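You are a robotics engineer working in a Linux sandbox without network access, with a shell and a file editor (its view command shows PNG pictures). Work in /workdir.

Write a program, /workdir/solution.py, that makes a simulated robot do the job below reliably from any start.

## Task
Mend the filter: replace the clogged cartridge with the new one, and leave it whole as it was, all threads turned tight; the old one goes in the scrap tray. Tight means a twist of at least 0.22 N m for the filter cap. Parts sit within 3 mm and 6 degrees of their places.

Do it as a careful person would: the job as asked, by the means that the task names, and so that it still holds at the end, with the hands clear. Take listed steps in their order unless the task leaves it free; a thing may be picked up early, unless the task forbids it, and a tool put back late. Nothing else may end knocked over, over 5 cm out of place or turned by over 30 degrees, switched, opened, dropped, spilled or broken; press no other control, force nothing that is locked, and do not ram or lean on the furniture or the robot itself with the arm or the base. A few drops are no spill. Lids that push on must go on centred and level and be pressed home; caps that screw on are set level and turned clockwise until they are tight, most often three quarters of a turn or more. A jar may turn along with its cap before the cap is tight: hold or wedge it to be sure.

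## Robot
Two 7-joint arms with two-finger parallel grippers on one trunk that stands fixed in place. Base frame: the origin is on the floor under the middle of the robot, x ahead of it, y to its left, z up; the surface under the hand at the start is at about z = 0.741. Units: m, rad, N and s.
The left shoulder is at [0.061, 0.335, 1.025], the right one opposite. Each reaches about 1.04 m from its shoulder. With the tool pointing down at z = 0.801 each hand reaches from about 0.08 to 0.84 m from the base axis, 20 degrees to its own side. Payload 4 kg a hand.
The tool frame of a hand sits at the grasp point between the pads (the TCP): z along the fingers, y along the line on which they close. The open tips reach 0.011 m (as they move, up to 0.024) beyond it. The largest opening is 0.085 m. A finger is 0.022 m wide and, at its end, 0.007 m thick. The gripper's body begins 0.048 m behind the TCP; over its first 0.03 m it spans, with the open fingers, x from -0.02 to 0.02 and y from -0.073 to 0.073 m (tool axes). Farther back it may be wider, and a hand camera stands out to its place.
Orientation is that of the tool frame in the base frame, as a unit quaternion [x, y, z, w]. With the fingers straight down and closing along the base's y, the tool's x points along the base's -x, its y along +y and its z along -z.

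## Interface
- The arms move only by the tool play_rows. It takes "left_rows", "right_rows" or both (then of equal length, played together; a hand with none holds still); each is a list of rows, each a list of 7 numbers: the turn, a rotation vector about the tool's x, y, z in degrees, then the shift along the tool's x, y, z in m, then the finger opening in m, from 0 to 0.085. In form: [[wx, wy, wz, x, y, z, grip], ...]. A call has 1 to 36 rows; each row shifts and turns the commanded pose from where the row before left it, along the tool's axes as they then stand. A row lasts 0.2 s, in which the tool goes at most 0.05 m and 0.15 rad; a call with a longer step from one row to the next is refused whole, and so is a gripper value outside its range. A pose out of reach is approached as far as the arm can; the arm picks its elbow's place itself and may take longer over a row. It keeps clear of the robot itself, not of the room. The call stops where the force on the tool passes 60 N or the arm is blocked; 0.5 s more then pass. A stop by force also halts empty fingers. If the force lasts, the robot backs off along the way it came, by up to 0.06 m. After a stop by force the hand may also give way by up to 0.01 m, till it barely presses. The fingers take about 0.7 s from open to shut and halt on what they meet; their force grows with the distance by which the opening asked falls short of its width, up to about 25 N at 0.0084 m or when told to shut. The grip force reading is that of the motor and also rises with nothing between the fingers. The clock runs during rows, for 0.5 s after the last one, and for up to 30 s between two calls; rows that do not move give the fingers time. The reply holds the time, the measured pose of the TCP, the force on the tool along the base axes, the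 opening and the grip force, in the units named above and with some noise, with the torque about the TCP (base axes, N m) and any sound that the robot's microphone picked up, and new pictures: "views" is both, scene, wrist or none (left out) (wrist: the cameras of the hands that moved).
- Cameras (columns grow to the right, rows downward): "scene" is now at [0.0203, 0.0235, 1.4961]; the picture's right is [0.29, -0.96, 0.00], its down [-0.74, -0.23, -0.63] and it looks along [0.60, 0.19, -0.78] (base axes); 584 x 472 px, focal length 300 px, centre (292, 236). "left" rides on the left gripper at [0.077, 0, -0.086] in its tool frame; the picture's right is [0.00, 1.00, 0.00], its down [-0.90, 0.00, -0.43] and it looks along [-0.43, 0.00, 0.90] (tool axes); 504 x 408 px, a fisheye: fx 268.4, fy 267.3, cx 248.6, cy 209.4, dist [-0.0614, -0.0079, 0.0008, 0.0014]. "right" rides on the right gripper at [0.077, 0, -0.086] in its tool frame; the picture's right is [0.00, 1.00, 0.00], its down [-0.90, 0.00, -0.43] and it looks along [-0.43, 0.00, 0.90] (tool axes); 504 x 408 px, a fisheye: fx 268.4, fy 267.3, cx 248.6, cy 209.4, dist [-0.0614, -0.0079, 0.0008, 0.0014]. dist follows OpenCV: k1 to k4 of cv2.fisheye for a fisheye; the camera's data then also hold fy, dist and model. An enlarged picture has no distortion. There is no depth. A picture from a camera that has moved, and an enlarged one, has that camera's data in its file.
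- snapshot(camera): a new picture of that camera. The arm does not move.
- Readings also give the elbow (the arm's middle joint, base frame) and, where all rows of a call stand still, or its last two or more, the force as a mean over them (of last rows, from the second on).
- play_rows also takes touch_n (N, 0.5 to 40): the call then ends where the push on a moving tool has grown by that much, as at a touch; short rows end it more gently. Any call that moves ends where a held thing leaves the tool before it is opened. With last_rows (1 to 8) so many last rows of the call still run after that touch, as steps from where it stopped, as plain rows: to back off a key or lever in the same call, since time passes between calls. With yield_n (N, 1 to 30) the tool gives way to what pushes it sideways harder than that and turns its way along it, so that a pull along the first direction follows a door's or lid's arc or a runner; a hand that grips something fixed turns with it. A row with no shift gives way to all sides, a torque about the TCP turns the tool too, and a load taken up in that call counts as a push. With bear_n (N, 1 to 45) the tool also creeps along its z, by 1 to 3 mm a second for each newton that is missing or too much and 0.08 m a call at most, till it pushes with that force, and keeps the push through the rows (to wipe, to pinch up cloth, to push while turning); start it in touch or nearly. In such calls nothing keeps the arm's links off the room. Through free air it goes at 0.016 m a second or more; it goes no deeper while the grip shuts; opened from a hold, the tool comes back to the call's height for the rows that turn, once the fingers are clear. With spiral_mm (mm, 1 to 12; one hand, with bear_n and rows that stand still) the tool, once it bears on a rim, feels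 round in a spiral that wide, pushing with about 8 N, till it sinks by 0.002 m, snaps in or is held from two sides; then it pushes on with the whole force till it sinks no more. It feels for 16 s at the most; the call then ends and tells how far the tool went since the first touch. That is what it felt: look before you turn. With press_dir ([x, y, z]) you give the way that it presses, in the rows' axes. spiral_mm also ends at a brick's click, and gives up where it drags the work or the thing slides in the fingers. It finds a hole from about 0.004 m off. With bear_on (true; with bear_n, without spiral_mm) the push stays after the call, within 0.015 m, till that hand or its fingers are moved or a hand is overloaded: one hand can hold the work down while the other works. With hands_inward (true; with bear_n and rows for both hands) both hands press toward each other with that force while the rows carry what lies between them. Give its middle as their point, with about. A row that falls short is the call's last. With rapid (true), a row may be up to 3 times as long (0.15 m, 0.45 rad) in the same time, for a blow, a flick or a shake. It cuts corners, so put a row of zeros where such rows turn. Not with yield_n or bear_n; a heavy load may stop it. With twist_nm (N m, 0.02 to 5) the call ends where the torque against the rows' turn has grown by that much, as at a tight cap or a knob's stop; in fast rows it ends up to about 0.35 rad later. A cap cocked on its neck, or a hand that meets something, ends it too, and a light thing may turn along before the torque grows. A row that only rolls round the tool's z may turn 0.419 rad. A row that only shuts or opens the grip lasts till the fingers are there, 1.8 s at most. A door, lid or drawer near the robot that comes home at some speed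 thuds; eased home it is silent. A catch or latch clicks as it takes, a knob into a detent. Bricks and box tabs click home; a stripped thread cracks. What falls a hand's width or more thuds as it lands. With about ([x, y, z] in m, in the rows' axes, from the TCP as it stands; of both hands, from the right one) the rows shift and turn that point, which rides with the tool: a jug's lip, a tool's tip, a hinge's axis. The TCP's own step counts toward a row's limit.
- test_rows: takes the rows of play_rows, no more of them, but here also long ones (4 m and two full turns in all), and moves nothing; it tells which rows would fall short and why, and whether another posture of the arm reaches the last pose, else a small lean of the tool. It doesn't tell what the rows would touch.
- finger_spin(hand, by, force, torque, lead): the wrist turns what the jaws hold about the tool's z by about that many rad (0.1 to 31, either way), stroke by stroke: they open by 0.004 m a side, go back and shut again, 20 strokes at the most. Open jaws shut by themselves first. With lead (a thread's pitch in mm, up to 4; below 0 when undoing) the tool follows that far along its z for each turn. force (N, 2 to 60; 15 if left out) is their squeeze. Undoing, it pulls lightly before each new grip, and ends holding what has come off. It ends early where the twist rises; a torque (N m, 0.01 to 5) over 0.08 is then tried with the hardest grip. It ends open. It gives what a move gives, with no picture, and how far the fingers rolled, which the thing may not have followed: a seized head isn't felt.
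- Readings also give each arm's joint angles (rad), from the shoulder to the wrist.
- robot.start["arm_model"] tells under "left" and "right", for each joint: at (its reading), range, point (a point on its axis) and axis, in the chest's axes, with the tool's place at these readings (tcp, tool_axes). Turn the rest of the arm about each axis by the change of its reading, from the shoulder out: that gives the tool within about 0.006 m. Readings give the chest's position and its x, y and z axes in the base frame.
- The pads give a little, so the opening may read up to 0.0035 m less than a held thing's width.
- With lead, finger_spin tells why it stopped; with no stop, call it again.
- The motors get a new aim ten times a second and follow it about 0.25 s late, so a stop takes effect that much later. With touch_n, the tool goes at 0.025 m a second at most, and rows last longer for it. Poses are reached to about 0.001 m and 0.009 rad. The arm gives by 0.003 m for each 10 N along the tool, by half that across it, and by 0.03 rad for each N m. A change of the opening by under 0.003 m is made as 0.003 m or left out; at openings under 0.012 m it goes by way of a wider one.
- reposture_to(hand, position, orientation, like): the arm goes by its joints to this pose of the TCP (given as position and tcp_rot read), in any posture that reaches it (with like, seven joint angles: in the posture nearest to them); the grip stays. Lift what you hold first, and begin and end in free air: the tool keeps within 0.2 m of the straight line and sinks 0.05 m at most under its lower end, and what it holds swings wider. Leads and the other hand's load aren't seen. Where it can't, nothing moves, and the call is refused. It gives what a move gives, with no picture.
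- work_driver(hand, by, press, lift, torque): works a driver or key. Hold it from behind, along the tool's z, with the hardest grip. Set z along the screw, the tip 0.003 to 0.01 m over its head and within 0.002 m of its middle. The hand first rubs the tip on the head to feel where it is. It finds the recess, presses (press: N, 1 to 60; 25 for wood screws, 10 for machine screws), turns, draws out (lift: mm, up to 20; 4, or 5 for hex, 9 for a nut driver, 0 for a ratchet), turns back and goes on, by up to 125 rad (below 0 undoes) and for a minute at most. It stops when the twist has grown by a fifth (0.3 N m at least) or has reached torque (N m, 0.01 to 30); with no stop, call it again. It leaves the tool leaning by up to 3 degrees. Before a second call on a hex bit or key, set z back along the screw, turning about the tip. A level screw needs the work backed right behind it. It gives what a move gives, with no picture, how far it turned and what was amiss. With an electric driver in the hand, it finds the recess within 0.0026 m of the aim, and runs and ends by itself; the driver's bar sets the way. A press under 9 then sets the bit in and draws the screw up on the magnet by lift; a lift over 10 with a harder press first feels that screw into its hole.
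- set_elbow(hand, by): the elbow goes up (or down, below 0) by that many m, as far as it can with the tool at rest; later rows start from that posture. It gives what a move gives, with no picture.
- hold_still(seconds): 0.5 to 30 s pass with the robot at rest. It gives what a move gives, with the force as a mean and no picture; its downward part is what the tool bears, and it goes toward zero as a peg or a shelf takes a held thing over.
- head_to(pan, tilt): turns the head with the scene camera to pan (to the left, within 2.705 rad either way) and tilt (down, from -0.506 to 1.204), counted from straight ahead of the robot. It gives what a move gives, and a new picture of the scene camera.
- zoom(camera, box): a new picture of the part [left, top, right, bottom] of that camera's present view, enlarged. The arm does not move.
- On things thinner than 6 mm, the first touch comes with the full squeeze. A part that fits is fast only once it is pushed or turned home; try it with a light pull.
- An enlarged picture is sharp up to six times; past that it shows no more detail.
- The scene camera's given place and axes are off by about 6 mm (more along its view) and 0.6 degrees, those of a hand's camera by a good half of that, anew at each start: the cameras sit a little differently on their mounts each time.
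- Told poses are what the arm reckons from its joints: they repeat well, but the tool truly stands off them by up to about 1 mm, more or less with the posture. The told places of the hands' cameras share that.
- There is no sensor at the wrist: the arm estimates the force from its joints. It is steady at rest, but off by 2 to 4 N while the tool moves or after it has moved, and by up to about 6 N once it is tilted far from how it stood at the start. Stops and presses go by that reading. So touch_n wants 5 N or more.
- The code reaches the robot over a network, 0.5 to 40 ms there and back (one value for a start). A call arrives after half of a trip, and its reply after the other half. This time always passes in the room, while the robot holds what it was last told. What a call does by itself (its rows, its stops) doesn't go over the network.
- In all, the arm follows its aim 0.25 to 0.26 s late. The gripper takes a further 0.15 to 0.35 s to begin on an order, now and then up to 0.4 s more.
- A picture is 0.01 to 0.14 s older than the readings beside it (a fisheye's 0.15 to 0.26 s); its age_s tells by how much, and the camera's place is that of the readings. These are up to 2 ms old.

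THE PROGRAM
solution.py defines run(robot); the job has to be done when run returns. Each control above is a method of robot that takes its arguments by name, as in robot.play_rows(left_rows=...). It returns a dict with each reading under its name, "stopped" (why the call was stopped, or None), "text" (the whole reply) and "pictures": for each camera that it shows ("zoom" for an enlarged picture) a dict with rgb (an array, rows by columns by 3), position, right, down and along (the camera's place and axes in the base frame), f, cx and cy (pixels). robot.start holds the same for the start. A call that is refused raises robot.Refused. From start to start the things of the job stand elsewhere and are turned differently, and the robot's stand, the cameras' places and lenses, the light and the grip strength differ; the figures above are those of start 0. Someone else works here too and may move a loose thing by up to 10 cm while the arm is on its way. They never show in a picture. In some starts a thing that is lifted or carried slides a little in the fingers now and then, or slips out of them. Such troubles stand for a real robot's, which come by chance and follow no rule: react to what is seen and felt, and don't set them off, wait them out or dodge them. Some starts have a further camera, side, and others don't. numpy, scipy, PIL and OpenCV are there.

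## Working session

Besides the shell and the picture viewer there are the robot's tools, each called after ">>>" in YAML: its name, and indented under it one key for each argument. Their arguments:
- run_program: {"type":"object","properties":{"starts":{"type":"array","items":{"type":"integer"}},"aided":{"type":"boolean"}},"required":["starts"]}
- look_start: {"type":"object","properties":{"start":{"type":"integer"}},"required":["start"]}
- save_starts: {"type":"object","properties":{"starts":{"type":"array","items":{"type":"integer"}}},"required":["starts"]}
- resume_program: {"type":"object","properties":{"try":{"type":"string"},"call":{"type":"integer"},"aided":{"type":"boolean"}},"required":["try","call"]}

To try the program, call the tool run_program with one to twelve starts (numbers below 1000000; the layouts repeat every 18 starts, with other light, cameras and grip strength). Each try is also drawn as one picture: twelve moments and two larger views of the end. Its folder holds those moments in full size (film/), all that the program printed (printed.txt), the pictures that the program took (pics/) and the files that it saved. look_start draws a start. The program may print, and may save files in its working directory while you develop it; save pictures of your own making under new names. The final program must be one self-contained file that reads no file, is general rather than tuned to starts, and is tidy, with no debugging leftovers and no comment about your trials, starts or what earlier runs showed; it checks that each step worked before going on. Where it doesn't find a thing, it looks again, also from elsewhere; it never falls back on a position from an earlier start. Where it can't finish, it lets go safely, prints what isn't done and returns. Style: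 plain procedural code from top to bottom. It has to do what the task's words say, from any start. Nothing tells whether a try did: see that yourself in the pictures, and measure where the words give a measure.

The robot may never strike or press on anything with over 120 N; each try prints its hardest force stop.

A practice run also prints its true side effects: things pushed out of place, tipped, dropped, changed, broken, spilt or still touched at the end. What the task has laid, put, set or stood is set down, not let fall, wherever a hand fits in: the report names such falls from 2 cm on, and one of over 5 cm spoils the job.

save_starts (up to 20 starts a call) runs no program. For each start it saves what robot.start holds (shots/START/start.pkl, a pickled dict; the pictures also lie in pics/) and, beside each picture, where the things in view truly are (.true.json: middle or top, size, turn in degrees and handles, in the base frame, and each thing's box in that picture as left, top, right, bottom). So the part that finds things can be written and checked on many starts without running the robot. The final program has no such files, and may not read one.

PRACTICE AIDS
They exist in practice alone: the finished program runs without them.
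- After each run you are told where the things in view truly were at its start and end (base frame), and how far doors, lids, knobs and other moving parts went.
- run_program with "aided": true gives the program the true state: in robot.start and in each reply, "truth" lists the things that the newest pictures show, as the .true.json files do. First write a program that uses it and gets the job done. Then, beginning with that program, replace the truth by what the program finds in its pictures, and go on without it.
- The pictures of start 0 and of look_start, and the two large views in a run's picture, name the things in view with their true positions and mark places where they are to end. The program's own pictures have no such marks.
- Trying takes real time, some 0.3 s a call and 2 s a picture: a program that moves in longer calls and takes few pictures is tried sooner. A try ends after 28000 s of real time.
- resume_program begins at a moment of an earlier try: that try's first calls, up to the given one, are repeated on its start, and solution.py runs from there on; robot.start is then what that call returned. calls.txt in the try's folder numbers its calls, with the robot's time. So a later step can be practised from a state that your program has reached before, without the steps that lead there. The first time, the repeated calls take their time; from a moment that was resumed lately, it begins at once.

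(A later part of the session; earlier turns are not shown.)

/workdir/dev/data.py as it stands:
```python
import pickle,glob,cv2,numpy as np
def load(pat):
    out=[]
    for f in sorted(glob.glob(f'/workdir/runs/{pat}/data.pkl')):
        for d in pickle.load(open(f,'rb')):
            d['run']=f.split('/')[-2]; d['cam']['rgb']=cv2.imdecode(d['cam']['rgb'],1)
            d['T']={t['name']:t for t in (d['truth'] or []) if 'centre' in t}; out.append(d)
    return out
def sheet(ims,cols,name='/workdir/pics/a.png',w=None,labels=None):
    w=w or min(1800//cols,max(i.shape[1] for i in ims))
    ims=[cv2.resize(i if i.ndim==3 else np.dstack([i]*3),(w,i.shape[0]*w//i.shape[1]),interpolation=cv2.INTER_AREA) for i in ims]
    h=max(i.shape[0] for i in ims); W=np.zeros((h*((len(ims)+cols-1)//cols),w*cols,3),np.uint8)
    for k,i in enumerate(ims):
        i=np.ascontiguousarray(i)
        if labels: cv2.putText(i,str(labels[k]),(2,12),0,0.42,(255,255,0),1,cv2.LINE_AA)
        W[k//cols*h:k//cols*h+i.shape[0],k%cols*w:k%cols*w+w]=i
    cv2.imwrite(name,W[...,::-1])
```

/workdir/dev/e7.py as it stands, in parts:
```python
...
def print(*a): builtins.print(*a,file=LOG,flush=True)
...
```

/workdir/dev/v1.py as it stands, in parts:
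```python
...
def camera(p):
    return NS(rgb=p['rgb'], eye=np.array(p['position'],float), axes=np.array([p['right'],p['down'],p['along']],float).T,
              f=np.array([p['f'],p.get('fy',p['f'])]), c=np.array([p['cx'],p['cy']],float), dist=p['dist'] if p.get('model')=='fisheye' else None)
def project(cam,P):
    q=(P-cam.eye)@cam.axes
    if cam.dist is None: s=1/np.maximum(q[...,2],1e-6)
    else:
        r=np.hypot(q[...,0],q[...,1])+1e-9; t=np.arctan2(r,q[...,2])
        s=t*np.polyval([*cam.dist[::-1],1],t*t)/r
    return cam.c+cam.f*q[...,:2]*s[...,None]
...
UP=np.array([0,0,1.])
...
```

```bash
cd /workdir/dev && cat > t2.py <<'EOF'
from data import *
from v1 import *
D=load('009*')
ims=[];lab=[]
for d in D:
    if d['tag'] in('cap_high_z','cap_0_z','cap_90_z'):
        im=cv2.GaussianBlur(d['cam']['rgb'].astype(np.float32),(0,0),1)+8
        b=np.log(im[...,2]/im[...,0])
        lv=np.median(b[230:270,230:270])
        m=(b>0.3).astype(np.uint8)
        cs,_=cv2.findContours(m,cv2.RETR_EXTERNAL,cv2.CHAIN_APPROX_NONE)
        o=d['cam']['rgb'].copy(); cv2.drawContours(o,cs,-1,(0,255,0),1)
        ims.append(o[50:400,80:430]); lab.append('%s %.2f min %.2f bg %.2f'%(d['run'][4:],lv,b[200:290,200:290].min(),np.median(b[380:420,200:300])))
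sheet(ims,6,labels=lab)
EOF
python t2.py
```

```text
(no output)
```

View /workdir/pics/a.png

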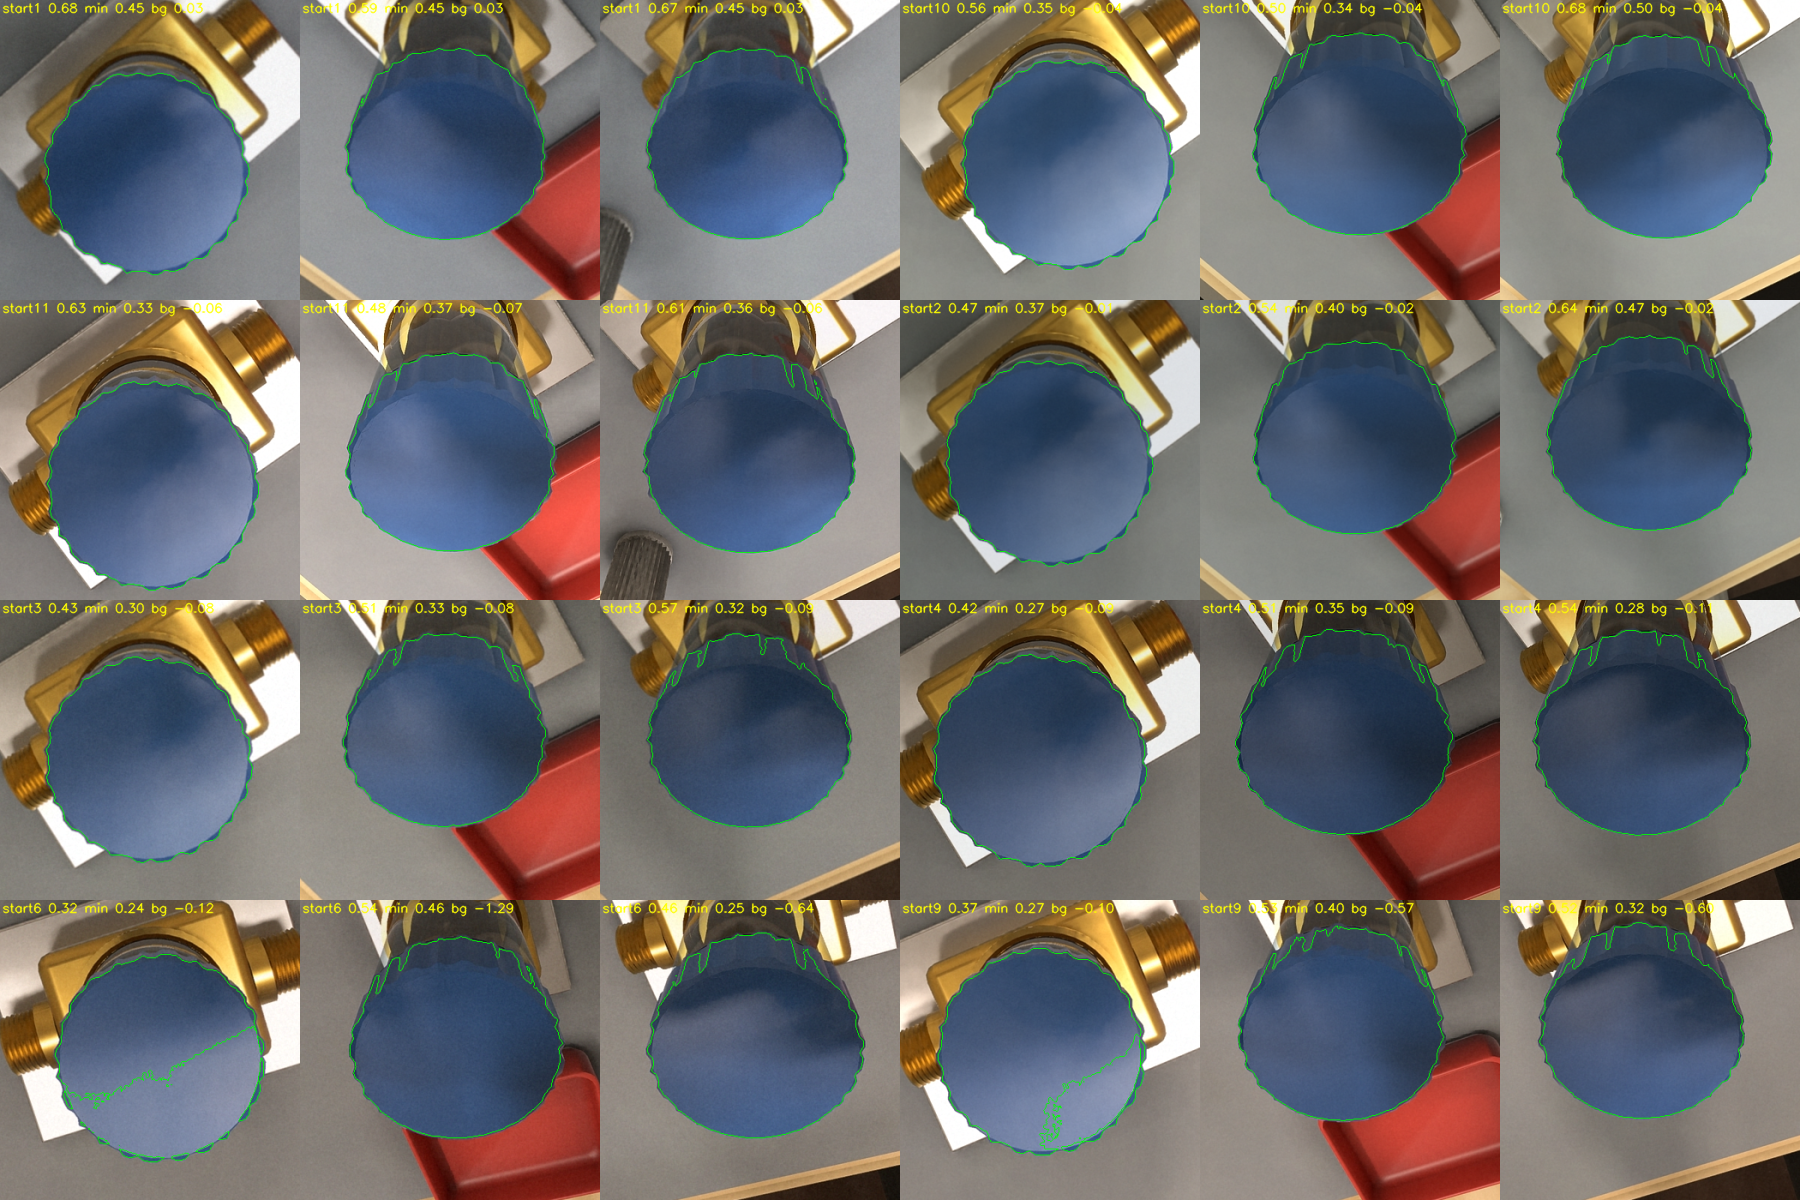

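```bash
cd /workdir/dev && cat > t3.py <<'EOF'
from data import *
from v1 import *
from scipy.optimize import least_squares
import pickle,copy
D=load('009*')
runs=sorted({d['run'] for d in D})
ang=np.linspace(0,2*np.pi,48,endpoint=False); DIRS=np.stack([np.cos(ang),np.sin(ang)])
t=np.linspace(0,2*np.pi,120,endpoint=False); RING=np.stack([np.cos(t),np.sin(t),0*t],-1)
def blue(cam):
    im=cv2.GaussianBlur(cam.rgb.astype(np.float32),(0,0),1)+8
    return np.log(im[...,2]/im[...,0])
def hull(cam,bg):
    m=(blue(cam)-bg>0.2).astype(np.uint8); m=cv2.morphologyEx(m,cv2.MORPH_OPEN,np.ones((3,3)))
    cs,_=cv2.findContours(m,cv2.RETR_EXTERNAL,cv2.CHAIN_APPROX_NONE)
    c=max(cs,key=cv2.contourArea)[:,0]
    return (c@DIRS).max(0)+0.5
V={}
for r in runs:
    v=[d for d in D if d['run']==r and d['tag'] in('cap_high_z','cap_0_z','cap_90_z','cap_-90_z')]
    cams=[camera(d['cam']) for d in v]; bg=np.median(blue(cams[0])[400:450,200:300])
    t_=v[0]['T']['filter cap']; B=v[0]['T']['filter body']['foot_top_z'][0]
    V[r]=(cams,[hull(c,bg) for c in cams],np.array([*t_['centre'][:2],(t_['foot_top_z'][1]+B+0.1445)/2]))
def fix(cam,x):
    c=copy.copy(cam); c.eye=cam.eye+cam.axes@x[:3]; c.axes=cam.axes@Rot.from_rotvec(x[3:6]).as_matrix(); return c
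def res(x,r,sh):
    cams,H,c0=V[r]; c=c0+[x[6],x[7],0]
    P=c+np.concatenate([RING*sh[0],RING*sh[1]-UP*sh[2],RING*sh[1]-UP*sh[3]])
    o=[((project(fix(cam,x),P)@DIRS).max(0)-h)*np.linalg.norm(c-cam.eye)/cam.f[0]/0.0003 for cam,h in zip(cams,H)]
    return np.concatenate(o+[x[:3]/0.003*2,x[3:6]/0.006*2])
def allres(y):
    sh=[y[0],0.0288,y[1],y[2]]
    return np.concatenate([res(y[3+8*i:11+8*i],r,sh) for i,r in enumerate(runs)])
s=least_squares(allres,np.r_[0.0275,0.002,0.018,np.zeros(8*len(runs))],loss='soft_l1',x_scale=1e-3)
print('shape',s.x[:3])
rings=pickle.load(open('rings.pkl','rb'))
np.set_printoptions(precision=2,suppress=True,linewidth=200)
tab={}
for i,r in enumerate(runs):
    x=s.x[3+8*i:11+8*i]; e=res(x,r,[s.x[0],0.0288,*s.x[1:3]])[:-6].reshape(4,-1)*0.3
    print(r,x[:3]*1000,np.degrees(x[3:6]),x[6:]*1000,'rms',e.std(1),'mean',e.mean(1))
    for q in rings:
        if q['run']==r and 'cap' not in q['tag']:
            cam=NS(eye=q['eye'],axes=q['axes']); c2=fix(cam,x); ray=c2.axes@(cam.axes.T@(q['c']-cam.eye)); k=(q['c'][2]-c2.eye[2])/ray[2]
            tab.setdefault(q['tag'],[]).append([*((c2.eye+k*ray-q['true'])[:2]-x[6:])*1000,q['r']*k*1000])
for k,v in tab.items(): v=np.array(v); print(k,'mean',v.mean(0),'sd',v.std(0))
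pickle.dump({r:s.x[3+8*i:11+8*i] for i,r in enumerate(runs)},open('cal.pkl','wb'))
EOF
time python t3.py
```

```text
shape [0.02692161 0.00236325 0.01945403]
009_start1 [ 0.76 -2.04 -3.88] [ 0.22 -0.02  0.04] [-0.84  0.  ] rms [0.24 0.17 0.24 0.16] mean [ 0.06  0.    0.02 -0.03]
009_start10 [-2.57  1.85  4.22] [ 0.24 -0.51  0.04] [-0.92  0.19] rms [0.18 0.19 0.25 0.13] mean [ 0.03 -0.04  0.03  0.  ]
009_start11 [-0.15 -3.09  1.73] [ 0.53 -0.13  0.05] [-0.04  0.28] rms [0.22 0.18 0.24 0.13] mean [ 0.01  0.07 -0.02 -0.04]
009_start2 [ 0.51 -1.06 -2.1 ] [ 0.01 -0.04  0.04] [ 1.17 -1.02] rms [0.2  0.16 0.18 0.15] mean [-0.03  0.02  0.03 -0.02]
009_start3 [ 0.6   3.12 -2.04] [ 0.41 -0.05  0.02] [-1.03 -0.14] rms [0.19 0.19 0.3  0.15] mean [ 0.02  0.03 -0.02  0.02]
009_start4 [1.06 1.6  5.48] [0.09 0.25 0.02] [0.43 0.22] rms [0.18 0.19 0.22 0.13] mean [-0.    0.02  0.01 -0.02]
009_start6 [ 0.04 -1.73  5.52] [-0.84 -0.74  0.06] [ 0.2  -0.51] rms [0.14 0.19 0.17 0.21] mean [ 0.08  0.06  0.01 -0.12]
009_start9 [ 2.95  4.17 -1.27] [ 0.11 -0.29  0.08] [-0.13  0.18] rms [0.15 0.17 0.22 0.14] mean [-0.03 -0.02 -0.01  0.08]
bowl_parked_z mean [ 0.34 -0.18 27.68] sd [0.31 0.34 0.15]
old_on_z mean [ 0.57 -0.38 20.27] sd [0.4  0.17 0.05]
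seat_z mean [ 0.37 -0.04 24.02] sd [0.21 0.43 0.12]
new_hover_z mean [ 0.32  0.01 19.93] sd [0.42 0.42 0.13]
new_held_z mean [ 0.28 -0.07 19.97] sd [0.5  0.57 0.29]
new_on_z mean [ 0.57 -0.1  20.13] sd [0.51 0.37 0.13]
bowl_on2_z mean [ 0.33 -0.27 27.73] sd [0.31 0.16 0.04]
real	0m3.416s
user	0m4.698s
sys	0m0.271s
```

```bash
cd /workdir && ls runs/007_start3/pics | grep png | tr '\n' ' '; cd dev; python -c "
from data import *
import glob
fs=sorted(glob.glob('../runs/007_start3/pics/*.png'))
fs=fs[-12:]
sheet([cv2.imread(f)[...,::-1] for f in fs],4,labels=[f[-14:] for f in fs])
"
```

```text
000_left.png 000_right.png 000_scene.png 002_left.png 004_left.png 006_left.png 041_left.png 043_left.png 049_left.png 052_left.png 053_zoom.png 056_left.png 057_left.png 058_left.png 059_left.png 063_left.png 064_zoom.png 067_left.png 068_zoom.png 070_left.png 071_left.png 074_left.png 080_left.png 081_left.png 081_scene.png 082_zoom.png 083_left.png 083_scene.png 084_zoom.png 085_left.png 088_left.png 090_left.png 093_left.png 095_left.png 096_left.png 103_left.png 104_left.png 106_left.png 107_left.png 113_left.png 114_left.png 116_left.png 118_left.png 149_left.png 
```

View /workdir/pics/a.png

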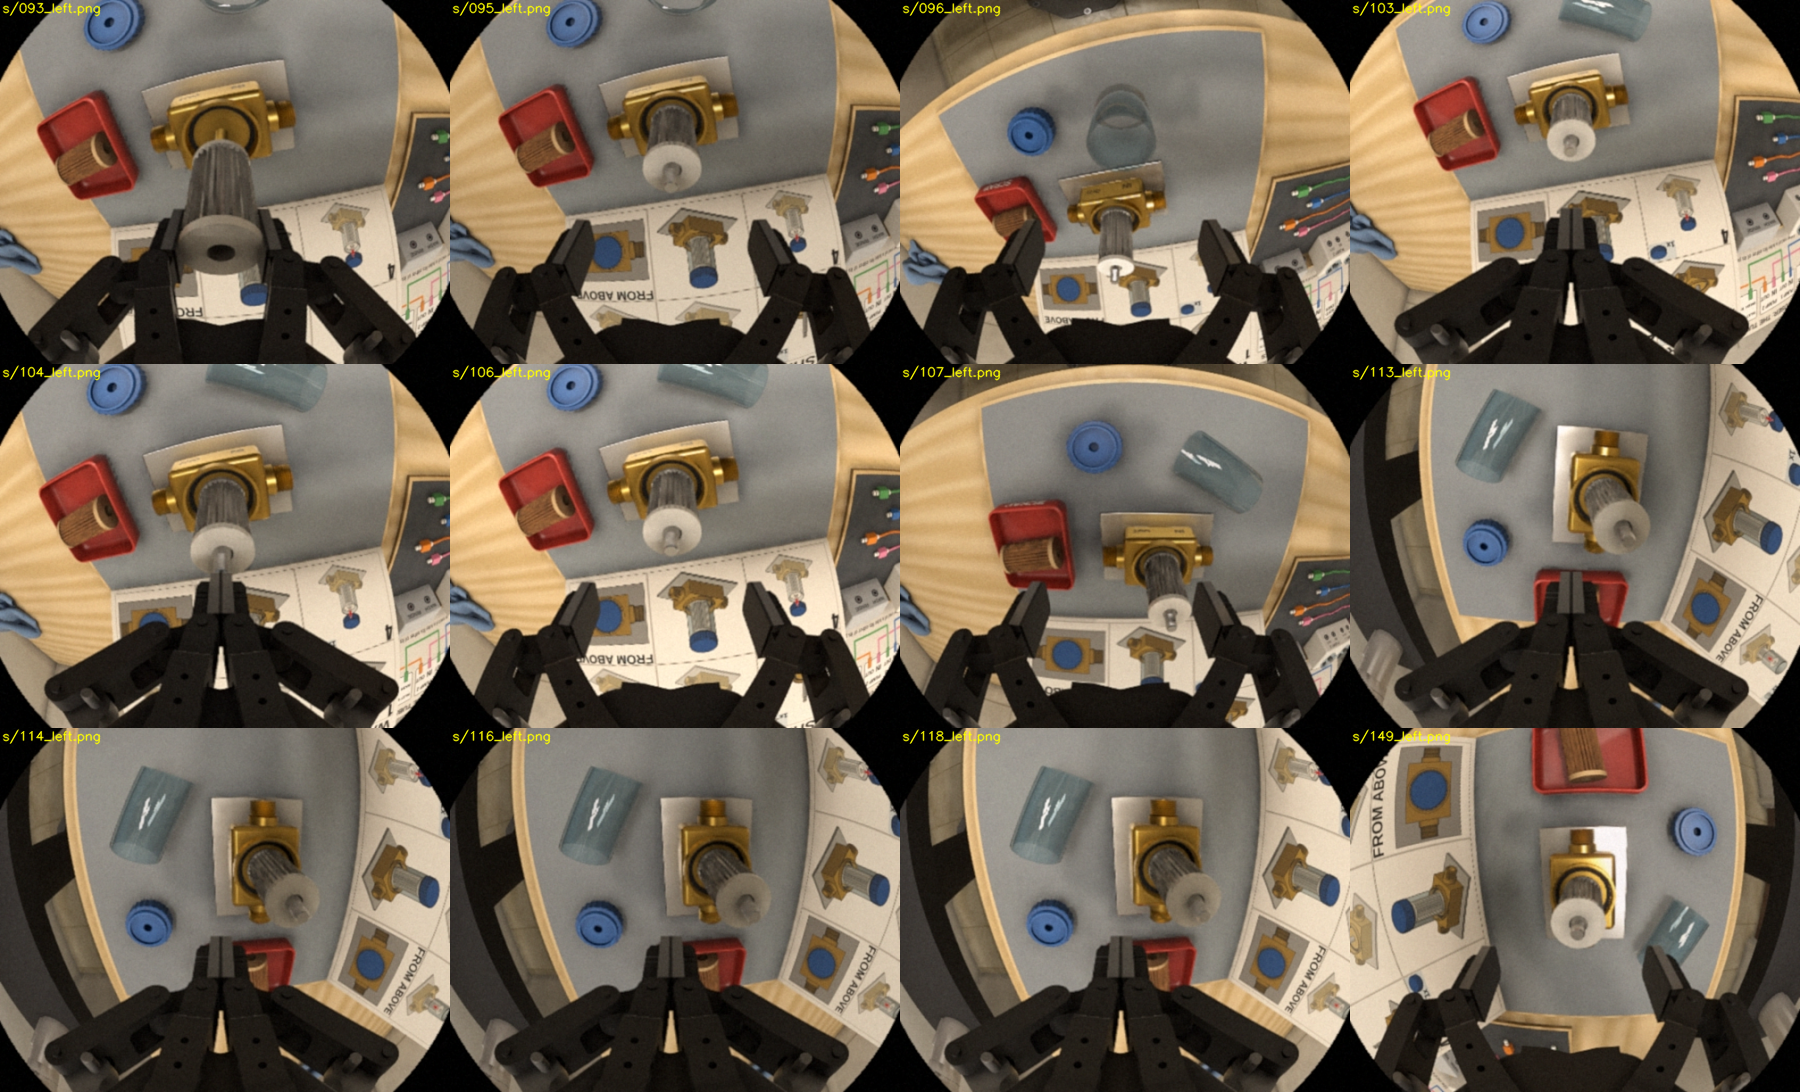

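```bash
cd /workdir/dev && cat > t4.py <<'EOF'
from data import *
from v1 import *
import pickle,copy
D=load('009_start[136]')
ims=[];lab=[]
def chroma(cam):
    im=np.log(cv2.GaussianBlur(cam.rgb.astype(np.float32),(0,0),1.5)+8)
    return np.dstack([im[...,2]-im[...,0],im[...,1]-(im[...,0]+im[...,2])/2,im.mean(2)])
for d in D:
    cam=camera(d['cam'])
    if d['tag']=='cap_high_z': bg=np.median(chroma(cam)[400:450,200:300],axis=(0,1))
    if d['tag'] in('new_high','bowl_high'):
        c=chroma(cam)-bg
        ims+=[cam.rgb,cv2.applyColorMap(np.clip(128+c[...,0]*400,0,255).astype(np.uint8),cv2.COLORMAP_TURBO),cv2.applyColorMap(np.clip(128+c[...,1]*1200,0,255).astype(np.uint8),cv2.COLORMAP_TURBO)]; lab+=[d['run']+d['tag'],'u +-.32','v +-.1']
sheet(ims,6,labels=lab)
EOF
python t4.py
```

```text
(no output)
```

View /workdir/pics/a.png

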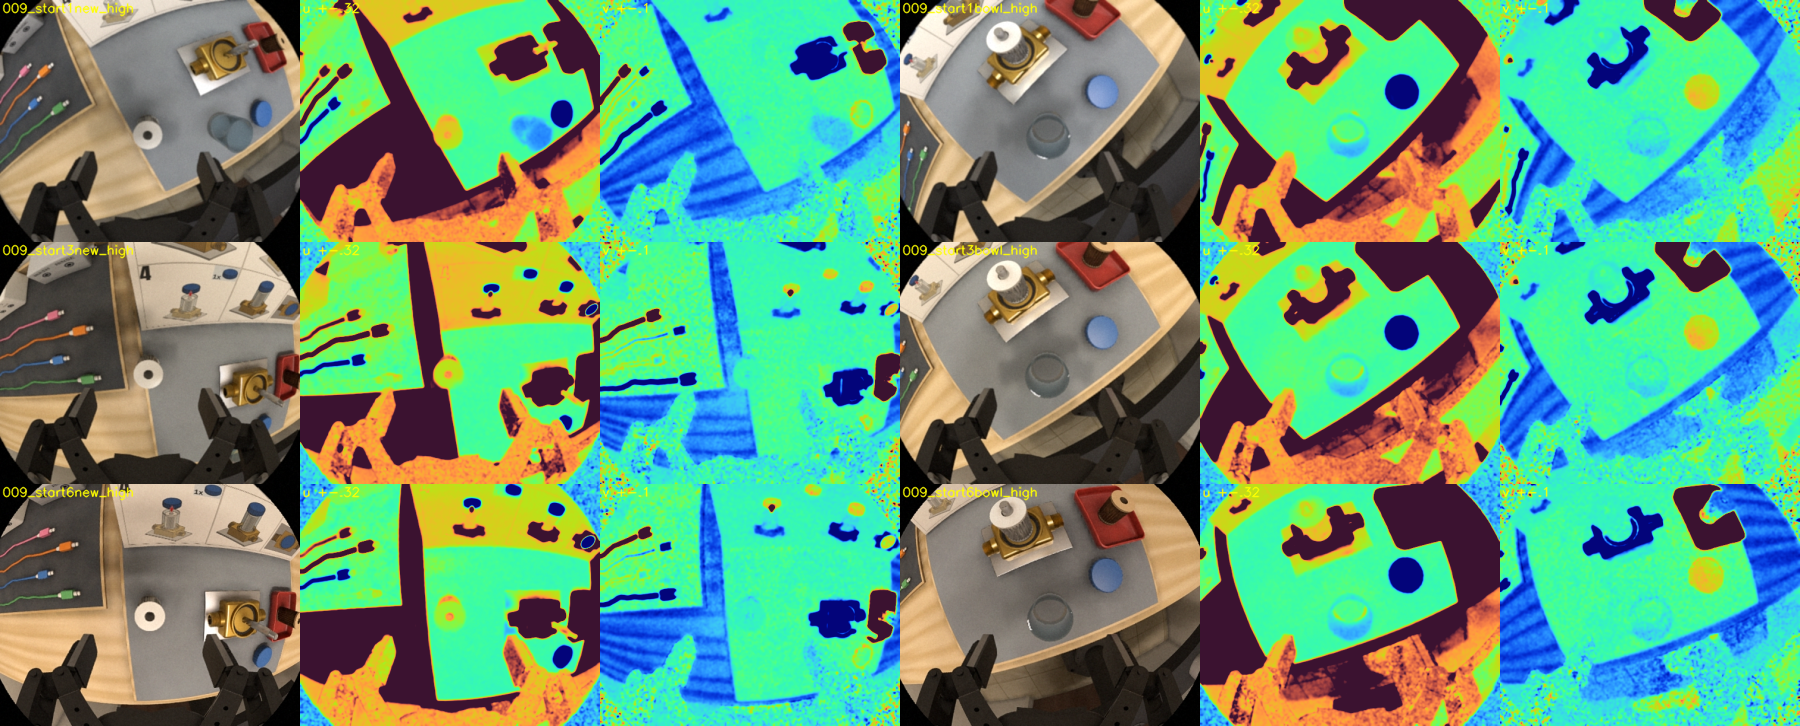

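```bash
cd /workdir/dev && cat > p1.py <<'EOF'
"""Replace the clogged cartridge of a filter.

One arm unscrews the cap, sets cap and bowl aside, stands the clogged cartridge
in the scrap tray, puts the new cartridge and the bowl on the seat and screws
the cap tight. Every part is a cylinder that is found by its outline and tint.
Lengths are in m, angles in degrees.
"""
from types import SimpleNamespace

import cv2
import numpy as np
from scipy.optimize import least_squares
from scipy.spatial.transform import Rotation

UP = np.array([0.0, 0.0, 1.0])
FLAT = np.array([1.0, 1.0, 0.0])

# Heights above the work board.
TRAY_FLOOR, TRAY_RIM = 0.004, 0.03
SEAT, ROD_TIP, CAP_TOP = 0.04, 0.135, 0.1445

PITCH = 0.0015
THREAD_LENGTH = 0.0057
TIGHT_NM = 0.5

# Tints: ranges of blueness and greenness, both counted from the grey of the board.
BLUE = (0.25, 2.0, -0.25, 0.15)
GLASS = (0.025, 0.3, -0.01, 0.12)
BROWN = (-1.2, -0.35, -0.15, 0.06)
WHITE = (-0.3, -0.04, -0.04, 0.05)
BRASS = (-3.0, -0.5, 0.12, 1.0)
RED = (-3.0, -0.45, -1.5, -0.17)
GREY = (-0.05, 0.05, -0.03, 0.03)


class Trouble(Exception):
    """A step has not worked."""


def make_part(name, radius, length, rings, tint, **more):
    """Describe a part. A ring is (height above the middle, radius, the end it faces or 0)."""
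    return SimpleNamespace(**{
        "name": name, "radius": radius, "length": length, "rings": rings, "tint": tint,
        "wall": (-length / 2, length / 2), "clear": False, "reversible": True,
        "grip_height": length / 2 - 0.015, "grip_depth": 0.0, "centre": None, "axis": UP, **more})


def make_parts(s):
    cartridge = [(0.038, 0.02, 1), (0.038, 0.0066, 1), (-0.038, 0.02, -1), (-0.038, 0.0066, -1)]
    s.old = make_part("clogged cartridge", 0.02, 0.076, cartridge, BROWN)
    s.new = make_part("new cartridge", 0.02, 0.076, cartridge, WHITE)
    s.bowl = make_part("bowl", 0.028, 0.084, [(0.042, 0.0278, 1), (-0.042, 0.0278, -1)], GLASS, clear=True)
    s.cap = make_part("cap", 0.0285, 0.0255,
                      [(0.0127, 0.0272, 1), (-0.0067, 0.0282, -1), (-0.0127, 0.024, -1), (-0.0127, 0.004, -1)],
                      BLUE, wall=(-0.0067, 0.0104), reversible=False, grip_height=0.003, grip_depth=0.012)
    s.seat = make_part("filter seat", 0.036, 0.0, [(0.0, 0.024, 1), (0.008, 0.031, 1), (ROD_TIP - SEAT, 0.004, 1)], BRASS)
    s.parts = [s.cap, s.bowl, s.old, s.new]


# ---------------------------------------------------------------- pictures

def unit(vectors):
    return vectors / (np.linalg.norm(vectors, axis=-1, keepdims=True) + 1e-12)


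def circle(count):
    angles = np.linspace(0, 2 * np.pi, count, endpoint=False)
    return np.stack([np.cos(angles), np.sin(angles), 0 * angles], -1)


def make_view(picture):
    """Hold a picture as blueness, greenness and brightness, with its camera."""
    red, green, blue = cv2.split(np.log(picture["rgb"].astype(np.float32) + 10))
    return SimpleNamespace(
        image=np.dstack([blue - red, green - (red + blue) / 2, (red + green + blue) / 3]),
        eye=np.array(picture["position"], float),
        axes=np.array([picture["right"], picture["down"], picture["along"]], float).T,
        focal=np.array([picture["f"], picture.get("fy", picture["f"])], float),
        middle=np.array([picture["cx"], picture["cy"]], float),
        fisheye=picture["dist"] if picture.get("model") == "fisheye" else None, edges={})


def remount(view, error):
    """The same view from a camera that is shifted and turned on its mount."""
    return SimpleNamespace(**{**vars(view), "eye": view.eye + view.axes @ error[:3],
                              "axes": view.axes @ Rotation.from_rotvec(error[3:6]).as_matrix()})


def project(view, points):
    local = (points - view.eye) @ view.axes
    if view.fisheye is None:
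        scale = 1 / np.maximum(local[..., 2], 1e-3)
    else:
        off = np.hypot(local[..., 0], local[..., 1]) + 1e-9
        angle = np.minimum(np.arctan2(off, local[..., 2]), 1.6)
        scale = angle * np.polyval([*view.fisheye[::-1], 1], angle ** 2) / off
    return view.middle + view.focal * local[..., :2] * scale[..., None]


def sample(image, pixels):
    return cv2.remap(image, pixels.astype(np.float32), None, cv2.INTER_LINEAR)


def tinted(view, tint):
    """1 where the picture has the tint, else 0."""
    blue, green, bright = cv2.split(cv2.GaussianBlur(view.image, (0, 0), 1.2))
    return ((tint[0] < blue) & (blue < tint[1]) & (tint[2] < green) & (green < tint[3])
            & (bright > 3)).astype(np.float32)


def contours(mask):
    mask = cv2.morphologyEx((mask > 0.5).astype(np.uint8), cv2.MORPH_OPEN, np.ones((3, 3)))
    return cv2.findContours(mask, cv2.RETR_EXTERNAL, cv2.CHAIN_APPROX_NONE)[0]


def edge_field(view, blur):
    """The direction of colour steps as a doubled angle; about 1 long on any clear edge."""
    if blur not in view.edges:
        image = cv2.GaussianBlur(view.image, (0, 0), blur) * np.float32([1.5, 1.5, 1.0]) * blur / 8
        dx, dy = cv2.Sobel(image, cv2.CV_32F, 1, 0), cv2.Sobel(image, cv2.CV_32F, 0, 1)
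        xx, yy, xy = (dx * dx).sum(2), (dy * dy).sum(2), (dx * dy).sum(2)
        size = 2 * round(1.5 * blur) + 1
        peak = cv2.dilate(xx + yy, np.ones((size, size))) + 0.012 ** 2
        view.edges[blur] = np.dstack([(xx - yy) / peak, 2 * xy / peak])
    return view.edges[blur]


def outline(part, centres, axes, eye, count):
    """The edges of a part in many poses, as lines of points, and which pieces are in sight."""
    height = ((eye - centres) * axes).sum(-1, keepdims=True)
    across = eye - centres - height * axes
    distance = np.linalg.norm(across, axis=-1, keepdims=True)
    near = unit(across)
    side = np.cross(axes, near)
    angles = np.linspace(-np.pi, np.pi, count + 1)
    ring = near[:, None] * np.cos(angles)[:, None] + side[:, None] * np.sin(angles)[:, None]
    wall_seen = np.cos(angles[1:] - np.pi / count) * distance > part.radius
    for level, radius, end in part.rings:
        seen = (end * (height - level) > 0) | (wall_seen & (radius > 0.9 * part.radius)) | part.clear
        yield (centres + level * axes)[:, None] + ring * radius / np.cos(np.pi / count), seen
    cosine = np.minimum(part.radius / (distance + 1e-9), 1)
    wall = centres[:, None] + axes[:, None] * np.linspace(*part.wall, count // 3 + 1)[:, None]
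    for sign in (-1, 1):
        outward = near * cosine + sign * side * np.sqrt(1 - cosine ** 2)
        yield wall + part.radius * outward[:, None], cosine < 1


def match(views, part, centres, axes, grain):
    """How well the outline of each pose lies on edges of the pictures, from 0 to about 0.8."""
    found = whole = 0.0
    for view in views:
        scale = view.focal[0] / np.linalg.norm(centres - view.eye, axis=-1)
        field = edge_field(view, max(1.2, round(float(np.median(scale) * grain) * 2) / 2))
        for points, seen in outline(part, centres, axes, view.eye, 18 if grain > 0.001 else 48):
            pixels = project(view, points)
            du, dv = np.moveaxis(np.diff(pixels, axis=1), -1, 0)
            length = np.hypot(du, dv) + 1e-9
            edge = sample(field, (pixels[:, 1:] + pixels[:, :-1]) / 2)
            along = (edge[..., 0] * (dv * dv - du * du) - edge[..., 1] * 2 * du * dv) / length
            found = found + (along * seen).sum(1) / scale
            whole = whole + (length * seen).sum(1) / scale
    return found / (whole + 0.03 * len(views))


def tint_share(views, part, centres, axes):
    """The share of each pose's surface that has the part's tint."""
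    shares = []
    for view in views:
        side = unit(np.cross(axes, view.eye - centres)) * 0.7 * part.radius
        line = centres[:, None] + axes[:, None] * np.linspace(*part.wall, 4)[:, None]
        points = np.concatenate([line + side[:, None], line - side[:, None]], 1)
        shares.append(sample(tinted(view, part.tint), project(view, points)).mean(1))
    return np.mean(shares, 0)


def refine(views, part, centres, axes, shifts, leans, grains):
    """Fit poses to the pictures by ever smaller random steps along the given free directions."""
    random = np.random.default_rng(0)
    centres, axes = np.atleast_2d(centres), np.atleast_2d(axes)
    shifts, leans = np.reshape(shifts, (-1, 3)), np.reshape(leans, (-1, 3))
    count = 60 * (len(shifts) + len(leans)) ** 2
    for grain in np.repeat(grains, 2):
        parent = random.integers(len(centres), size=count)
        shift = random.normal(0, 1.5 * grain, (count, len(shifts))) @ shifts
        lean = random.normal(0, 40 * grain, (count, len(leans))) @ leans
        centres = np.concatenate([centres, centres[parent] + shift])
        axes = np.concatenate([axes, unit(axes[parent] + lean)])
        scores = match(views, part, centres, axes, grain)
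        best = np.argsort(-scores)[:count // 40]
        centres, axes = centres[best], axes[best]
    return centres[0], axes[0], scores.max()

EOF
cat > t5.py <<'EOF'
from data import *
from p1 import *
import pickle,time,sys
np.set_printoptions(precision=2,suppress=True,linewidth=200)
D=load('009*'); cal=pickle.load(open('cal.pkl','rb'))
s=SimpleNamespace(); make_parts(s)
M={'seat_z':[('filter body',s.seat)],'new_hover_z':[('new cartridge',s.new)],'old_on_z':[('clogged cartridge',s.old),('filter body',s.seat)],'new_on_z':[('new cartridge',s.new),('filter body',s.seat)],'bowl_parked_z':[('filter bowl',s.bowl)],'bowl_on2_z':[('filter bowl',s.bowl),('filter body',s.seat)],'bowl_on_z':[('filter bowl',s.bowl),('filter body',s.seat)],'cap_high_z':[('filter cap',s.cap)],'cap_parked':[('filter cap',s.cap)],'cap_0_z':[('filter cap',s.cap)],
'new_held_z':[('new cartridge',s.new)],'bowl_held3_z':[('filter bowl',s.bowl)],'bowl_held2_z':[('filter bowl',s.bowl)],'cap_held3_z':[('filter cap',s.cap)],'old_held2':[('clogged cartridge',s.old)]}
tab={}; rng=np.random.default_rng(1)
for d in D:
    if d['tag']=='cap_high_z': grey=np.median(make_view(d['cam']).image[400:450,200:300],axis=(0,1))*np.float32([1,1,0])
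    if len(sys.argv)>1 and not any(a in d['tag'] for a in sys.argv[1:]): continue
    for n,p in M.get(d['tag'],[]):
        if n not in d['T']: continue
        x=cal[d['run']]; v=remount(make_view(d['cam']),x); v.image-=grey
        t=d['T'][n]; c=np.array([*t['centre'][:2]+x[6:],t['foot_top_z'][0]+0.04 if p is s.seat else (sum(t['foot_top_z'])+t['centre'][2])/3])
        t0=time.time(); R=d['pose'][1]; ray=unit(c-v.eye)
        if 'held' in d['tag']: sh,le=np.array([R[:,0],2*ray]),[R[:,0]]
        elif p is s.seat: sh,le=np.eye(3)[:2],[]
        else: sh,le=np.array([[1,0,0],[0,1,0],2*ray]),[]
        c1,a1,sc=refine([v],p,c+rng.normal(0,0.002,len(sh))@sh,UP,sh,le,[0.002,0.001,0.0005,0.00025])
        e=(c1-c-a1*p.length/2+UP*p.length/2)*1000; o=unit(R[:,0]*FLAT)
        tab.setdefault(d['tag']+' '+p.name,[]).append([e@o,e@R[:,1],e[2],np.degrees(a1@o),sc,tint_share([v],p,c1[None],a1[None])[0],time.time()-t0])
for k,v in tab.items(): v=np.array(v); print('%-28s'%k,len(v),'mean',v.mean(0),'sd',v.std(0)[:4],'min',v.min(0)[4:6])
EOF
time python t5.py
```

```text
cap_high_z cap               8 mean [ 2.55 -0.04  6.38  0.    0.38  1.    0.15] sd [0.47 0.15 0.68 0.  ] min [0.36 1.  ]
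cap_0_z cap                  8 mean [-0.35 -0.06 -1.05  0.    0.49  1.    0.13] sd [0.21 0.17 0.23 0.  ] min [0.48 1.  ]
cap_parked cap               7 mean [ 0.45 -0.15 -0.38  0.    0.57  1.    0.11] sd [0.32 0.35 0.34 0.  ] min [0.54 1.  ]
bowl_on_z bowl               7 mean [ 0.69 -0.21 -0.06  0.    0.41  0.01  0.12] sd [0.23 0.46 0.3  0.  ] min [0.4 0. ]
bowl_on_z filter seat        7 mean [-0.15 -0.24  0.    0.    0.3   0.    0.09] sd [0.3  0.69 0.   0.  ] min [0.26 0.  ]
bowl_held2_z bowl            7 mean [-3.69 -0.03 -1.85  2.31  0.39  0.45  0.11] sd [3.61 0.04 2.36 4.19] min [0.37 0.38]
bowl_parked_z bowl           7 mean [ 0.28 -0.1  -0.53  0.    0.47  0.26  0.11] sd [0.45 0.29 0.35 0.  ] min [0.4  0.25]
old_on_z clogged cartridge   7 mean [ 0.25 -0.02 -0.24  0.    0.45  0.86  0.13] sd [0.44 0.13 0.57 0.  ] min [0.41 0.75]
old_on_z filter seat         7 mean [-0.07 -0.09  0.    0.    0.3   0.    0.09] sd [0.57 0.18 0.   0.  ] min [0.26 0.  ]
old_held2 clogged cartridge  6 mean [-0.87  0.    0.24  1.62  0.47  0.72  0.12] sd [0.39 0.01 1.43 0.98] min [0.42 0.64]
seat_z filter seat           6 mean [ 0.11 -0.2   0.    0.    0.36  0.    0.1 ] sd [0.43 0.28 0.   0.  ] min [0.34 0.  ]
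new_hover_z new cartridge    6 mean [ 0.14 -0.06 -0.41  0.    0.59  1.    0.13] sd [0.45 0.36 0.4  0.  ] min [0.56 1.  ]
new_held_z new cartridge     6 mean [-1.57 -0.01 -1.62  0.62  0.42  1.    0.14] sd [1.65 0.01 0.77 0.99] min [0.29 1.  ]
new_on_z new cartridge       6 mean [ 0.14 -0.26 -0.45  0.    0.5   1.    0.14] sd [0.33 0.48 0.16 0.  ] min [0.46 1.  ]
new_on_z filter seat         6 mean [ 0.22 -0.16  0.    0.    0.28  0.    0.1 ] sd [0.52 0.25 0.   0.  ] min [0.26 0.  ]
bowl_held3_z bowl            6 mean [ 1.08 -0.01 -1.74 -1.77  0.35  0.55  0.1 ] sd [1.31 0.01 1.99 0.63] min [0.31 0.38]
bowl_on2_z bowl              6 mean [ 0.2   0.05 -0.53  0.    0.42  0.02  0.11] sd [0.29 0.21 0.19 0.  ] min [0.36 0.  ]
bowl_on2_z filter seat       6 mean [-0.12 -0.17  0.    0.    0.27  0.    0.09] sd [0.6  0.43 0.   0.  ] min [0.25 0.  ]
cap_held3_z cap              6 mean [ 0.33 -0.   -0.32 -0.43  0.43  1.    0.13] sd [1.3  0.02 1.36 2.11] min [0.33 1.  ]
real	0m16.:00s
user	0m16.289s
sys	0m0.730s
```

```bash
cd /workdir/dev && cat > t6.py <<'EOF'
from data import *
from p1 import *
import pickle,time,sys
D=load('009*'); cal=pickle.load(open('cal.pkl','rb'))
s=SimpleNamespace(); make_parts(s)
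zs=np.arange(-0.045,0.1,0.0005); rs=np.arange(0.002,0.042,0.00025)
acc={}
for d in D:
    if d['tag'] in('seat_z','bowl_held2','new_hover','new_high','old_on_z') and 'filter body' in d['T']:
        x=cal[d['run']]; v=remount(make_view(d['cam']),x); t=d['T']['filter body']
        c=np.array([*t['centre'][:2]+x[6:],t['foot_top_z'][0]+0.04])
        if d['tag'].endswith('_z'): c,_,_=refine([v],s.seat,c,UP,np.eye(3)[:2],[],[0.001,0.0005,0.00025])
        out=[]
        for r in rs:
            p=make_part('',1,0,[(0,r,1)],None)
            out.append(match([v],p,c+zs[:,None]*UP,np.tile(UP,(len(zs),1)),0.0003)*(2*np.pi*r+0.03)/(2*np.pi*r))
        acc.setdefault(d['tag'],[]).append(np.array(out).T)
ims=[]
for k,a in acc.items():
    a=np.mean(a,0); im=cv2.resize(np.clip(a[::-1]*400,0,255).astype(np.uint8),None,fx=2,fy=3); ims.append(im)
    m=(a==cv2.dilate(a,np.ones((9,9))))&(a>0.25)
    print(k,[(round(zs[i]*1000,1).item(),round(rs[j]*1000,1).item(),round(a[i,j],2).item()) for i,j in zip(*np.nonzero(m))])
sheet(ims,5,labels=list(acc))
EOF
time python t6.py
```

```text
bowl_held2 [(-4.5, 25.0, 0.36), (-4.5, 31.0, 0.3), (1.5, 33.0, 0.28), (2.0, 24.0, 0.48), (4.0, 19.5, 0.32), (4.0, 28.0, 0.52), (8.5, 26.5, 0.39), (9.0, 21.5, 0.3), (9.5, 29.8, 0.46), (13.5, 23.5, 0.29), (13.5, 28.5, 0.4), (18.5, 26.0, 0.29), (76.5, 20.3, 0.33)]
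old_on_z [(-2.5, 24.3, 0.44), (-1.0, 20.0, 0.33), (-0.5, 28.8, 0.45), (5.0, 30.8, 0.45), (10.5, 29.8, 0.39), (14.5, 26.0, 0.27), (24.0, 27.3, 0.26), (25.0, 30.8, 0.26), (74.0, 20.5, 0.53), (75.5, 6.8, 0.28), (81.0, 5.3, 0.32), (86.5, 6.8, 0.28), (94.5, 4.3, 0.55)]
seat_z [(-31.5, 32.8, 0.27), (-24.0, 30.5, 0.29), (-17.5, 33.5, 0.3), (-14.0, 27.5, 0.36), (-11.5, 31.5, 0.34), (-5.5, 34.0, 0.29), (-1.5, 24.3, 0.74), (0.0, 28.8, 0.68), (0.0, 32.3, 0.3), (6.0, 30.5, 0.7), (11.0, 25.3, 0.39), (17.0, 29.8, 0.36), (19.5, 26.5, 0.38), (22.5, 30.3, 0.32), (25.0, 27.0, 0.31), (31.0, 27.5, 0.3), (36.0, 6.0, 0.27), (38.0, 4.0, 0.3), (43.0, 6.0, 0.3), (43.5, 4.0, 0.28), (47.5, 4.5, 0.27), (95.0, 4.0, 0.44)]
new_high [(-14.5, 33.8, 0.3), (-10.0, 35.8, 0.3), (-9.5, 29.0, 0.37), (-6.0, 26.3, 0.4), (-4.5, 31.8, 0.4), (-2.0, 23.3, 0.38), (-0.5, 28.8, 0.41), (0.0, 34.3, 0.36), (3.0, 26.0, 0.3), (4.0, 31.5, 0.38), (8.0, 29.3, 0.37)]
new_hover [(-11.0, 34.0, 0.3), (-6.5, 29.3, 0.38), (-3.0, 25.3, 0.4), (-3.0, 31.5, 0.39), (0.5, 28.5, 0.41), (1.5, 34.5, 0.33), (5.0, 32.0, 0.42)]
real	0m15.650s
user	0m15.539s
sys	0m0.247s
```

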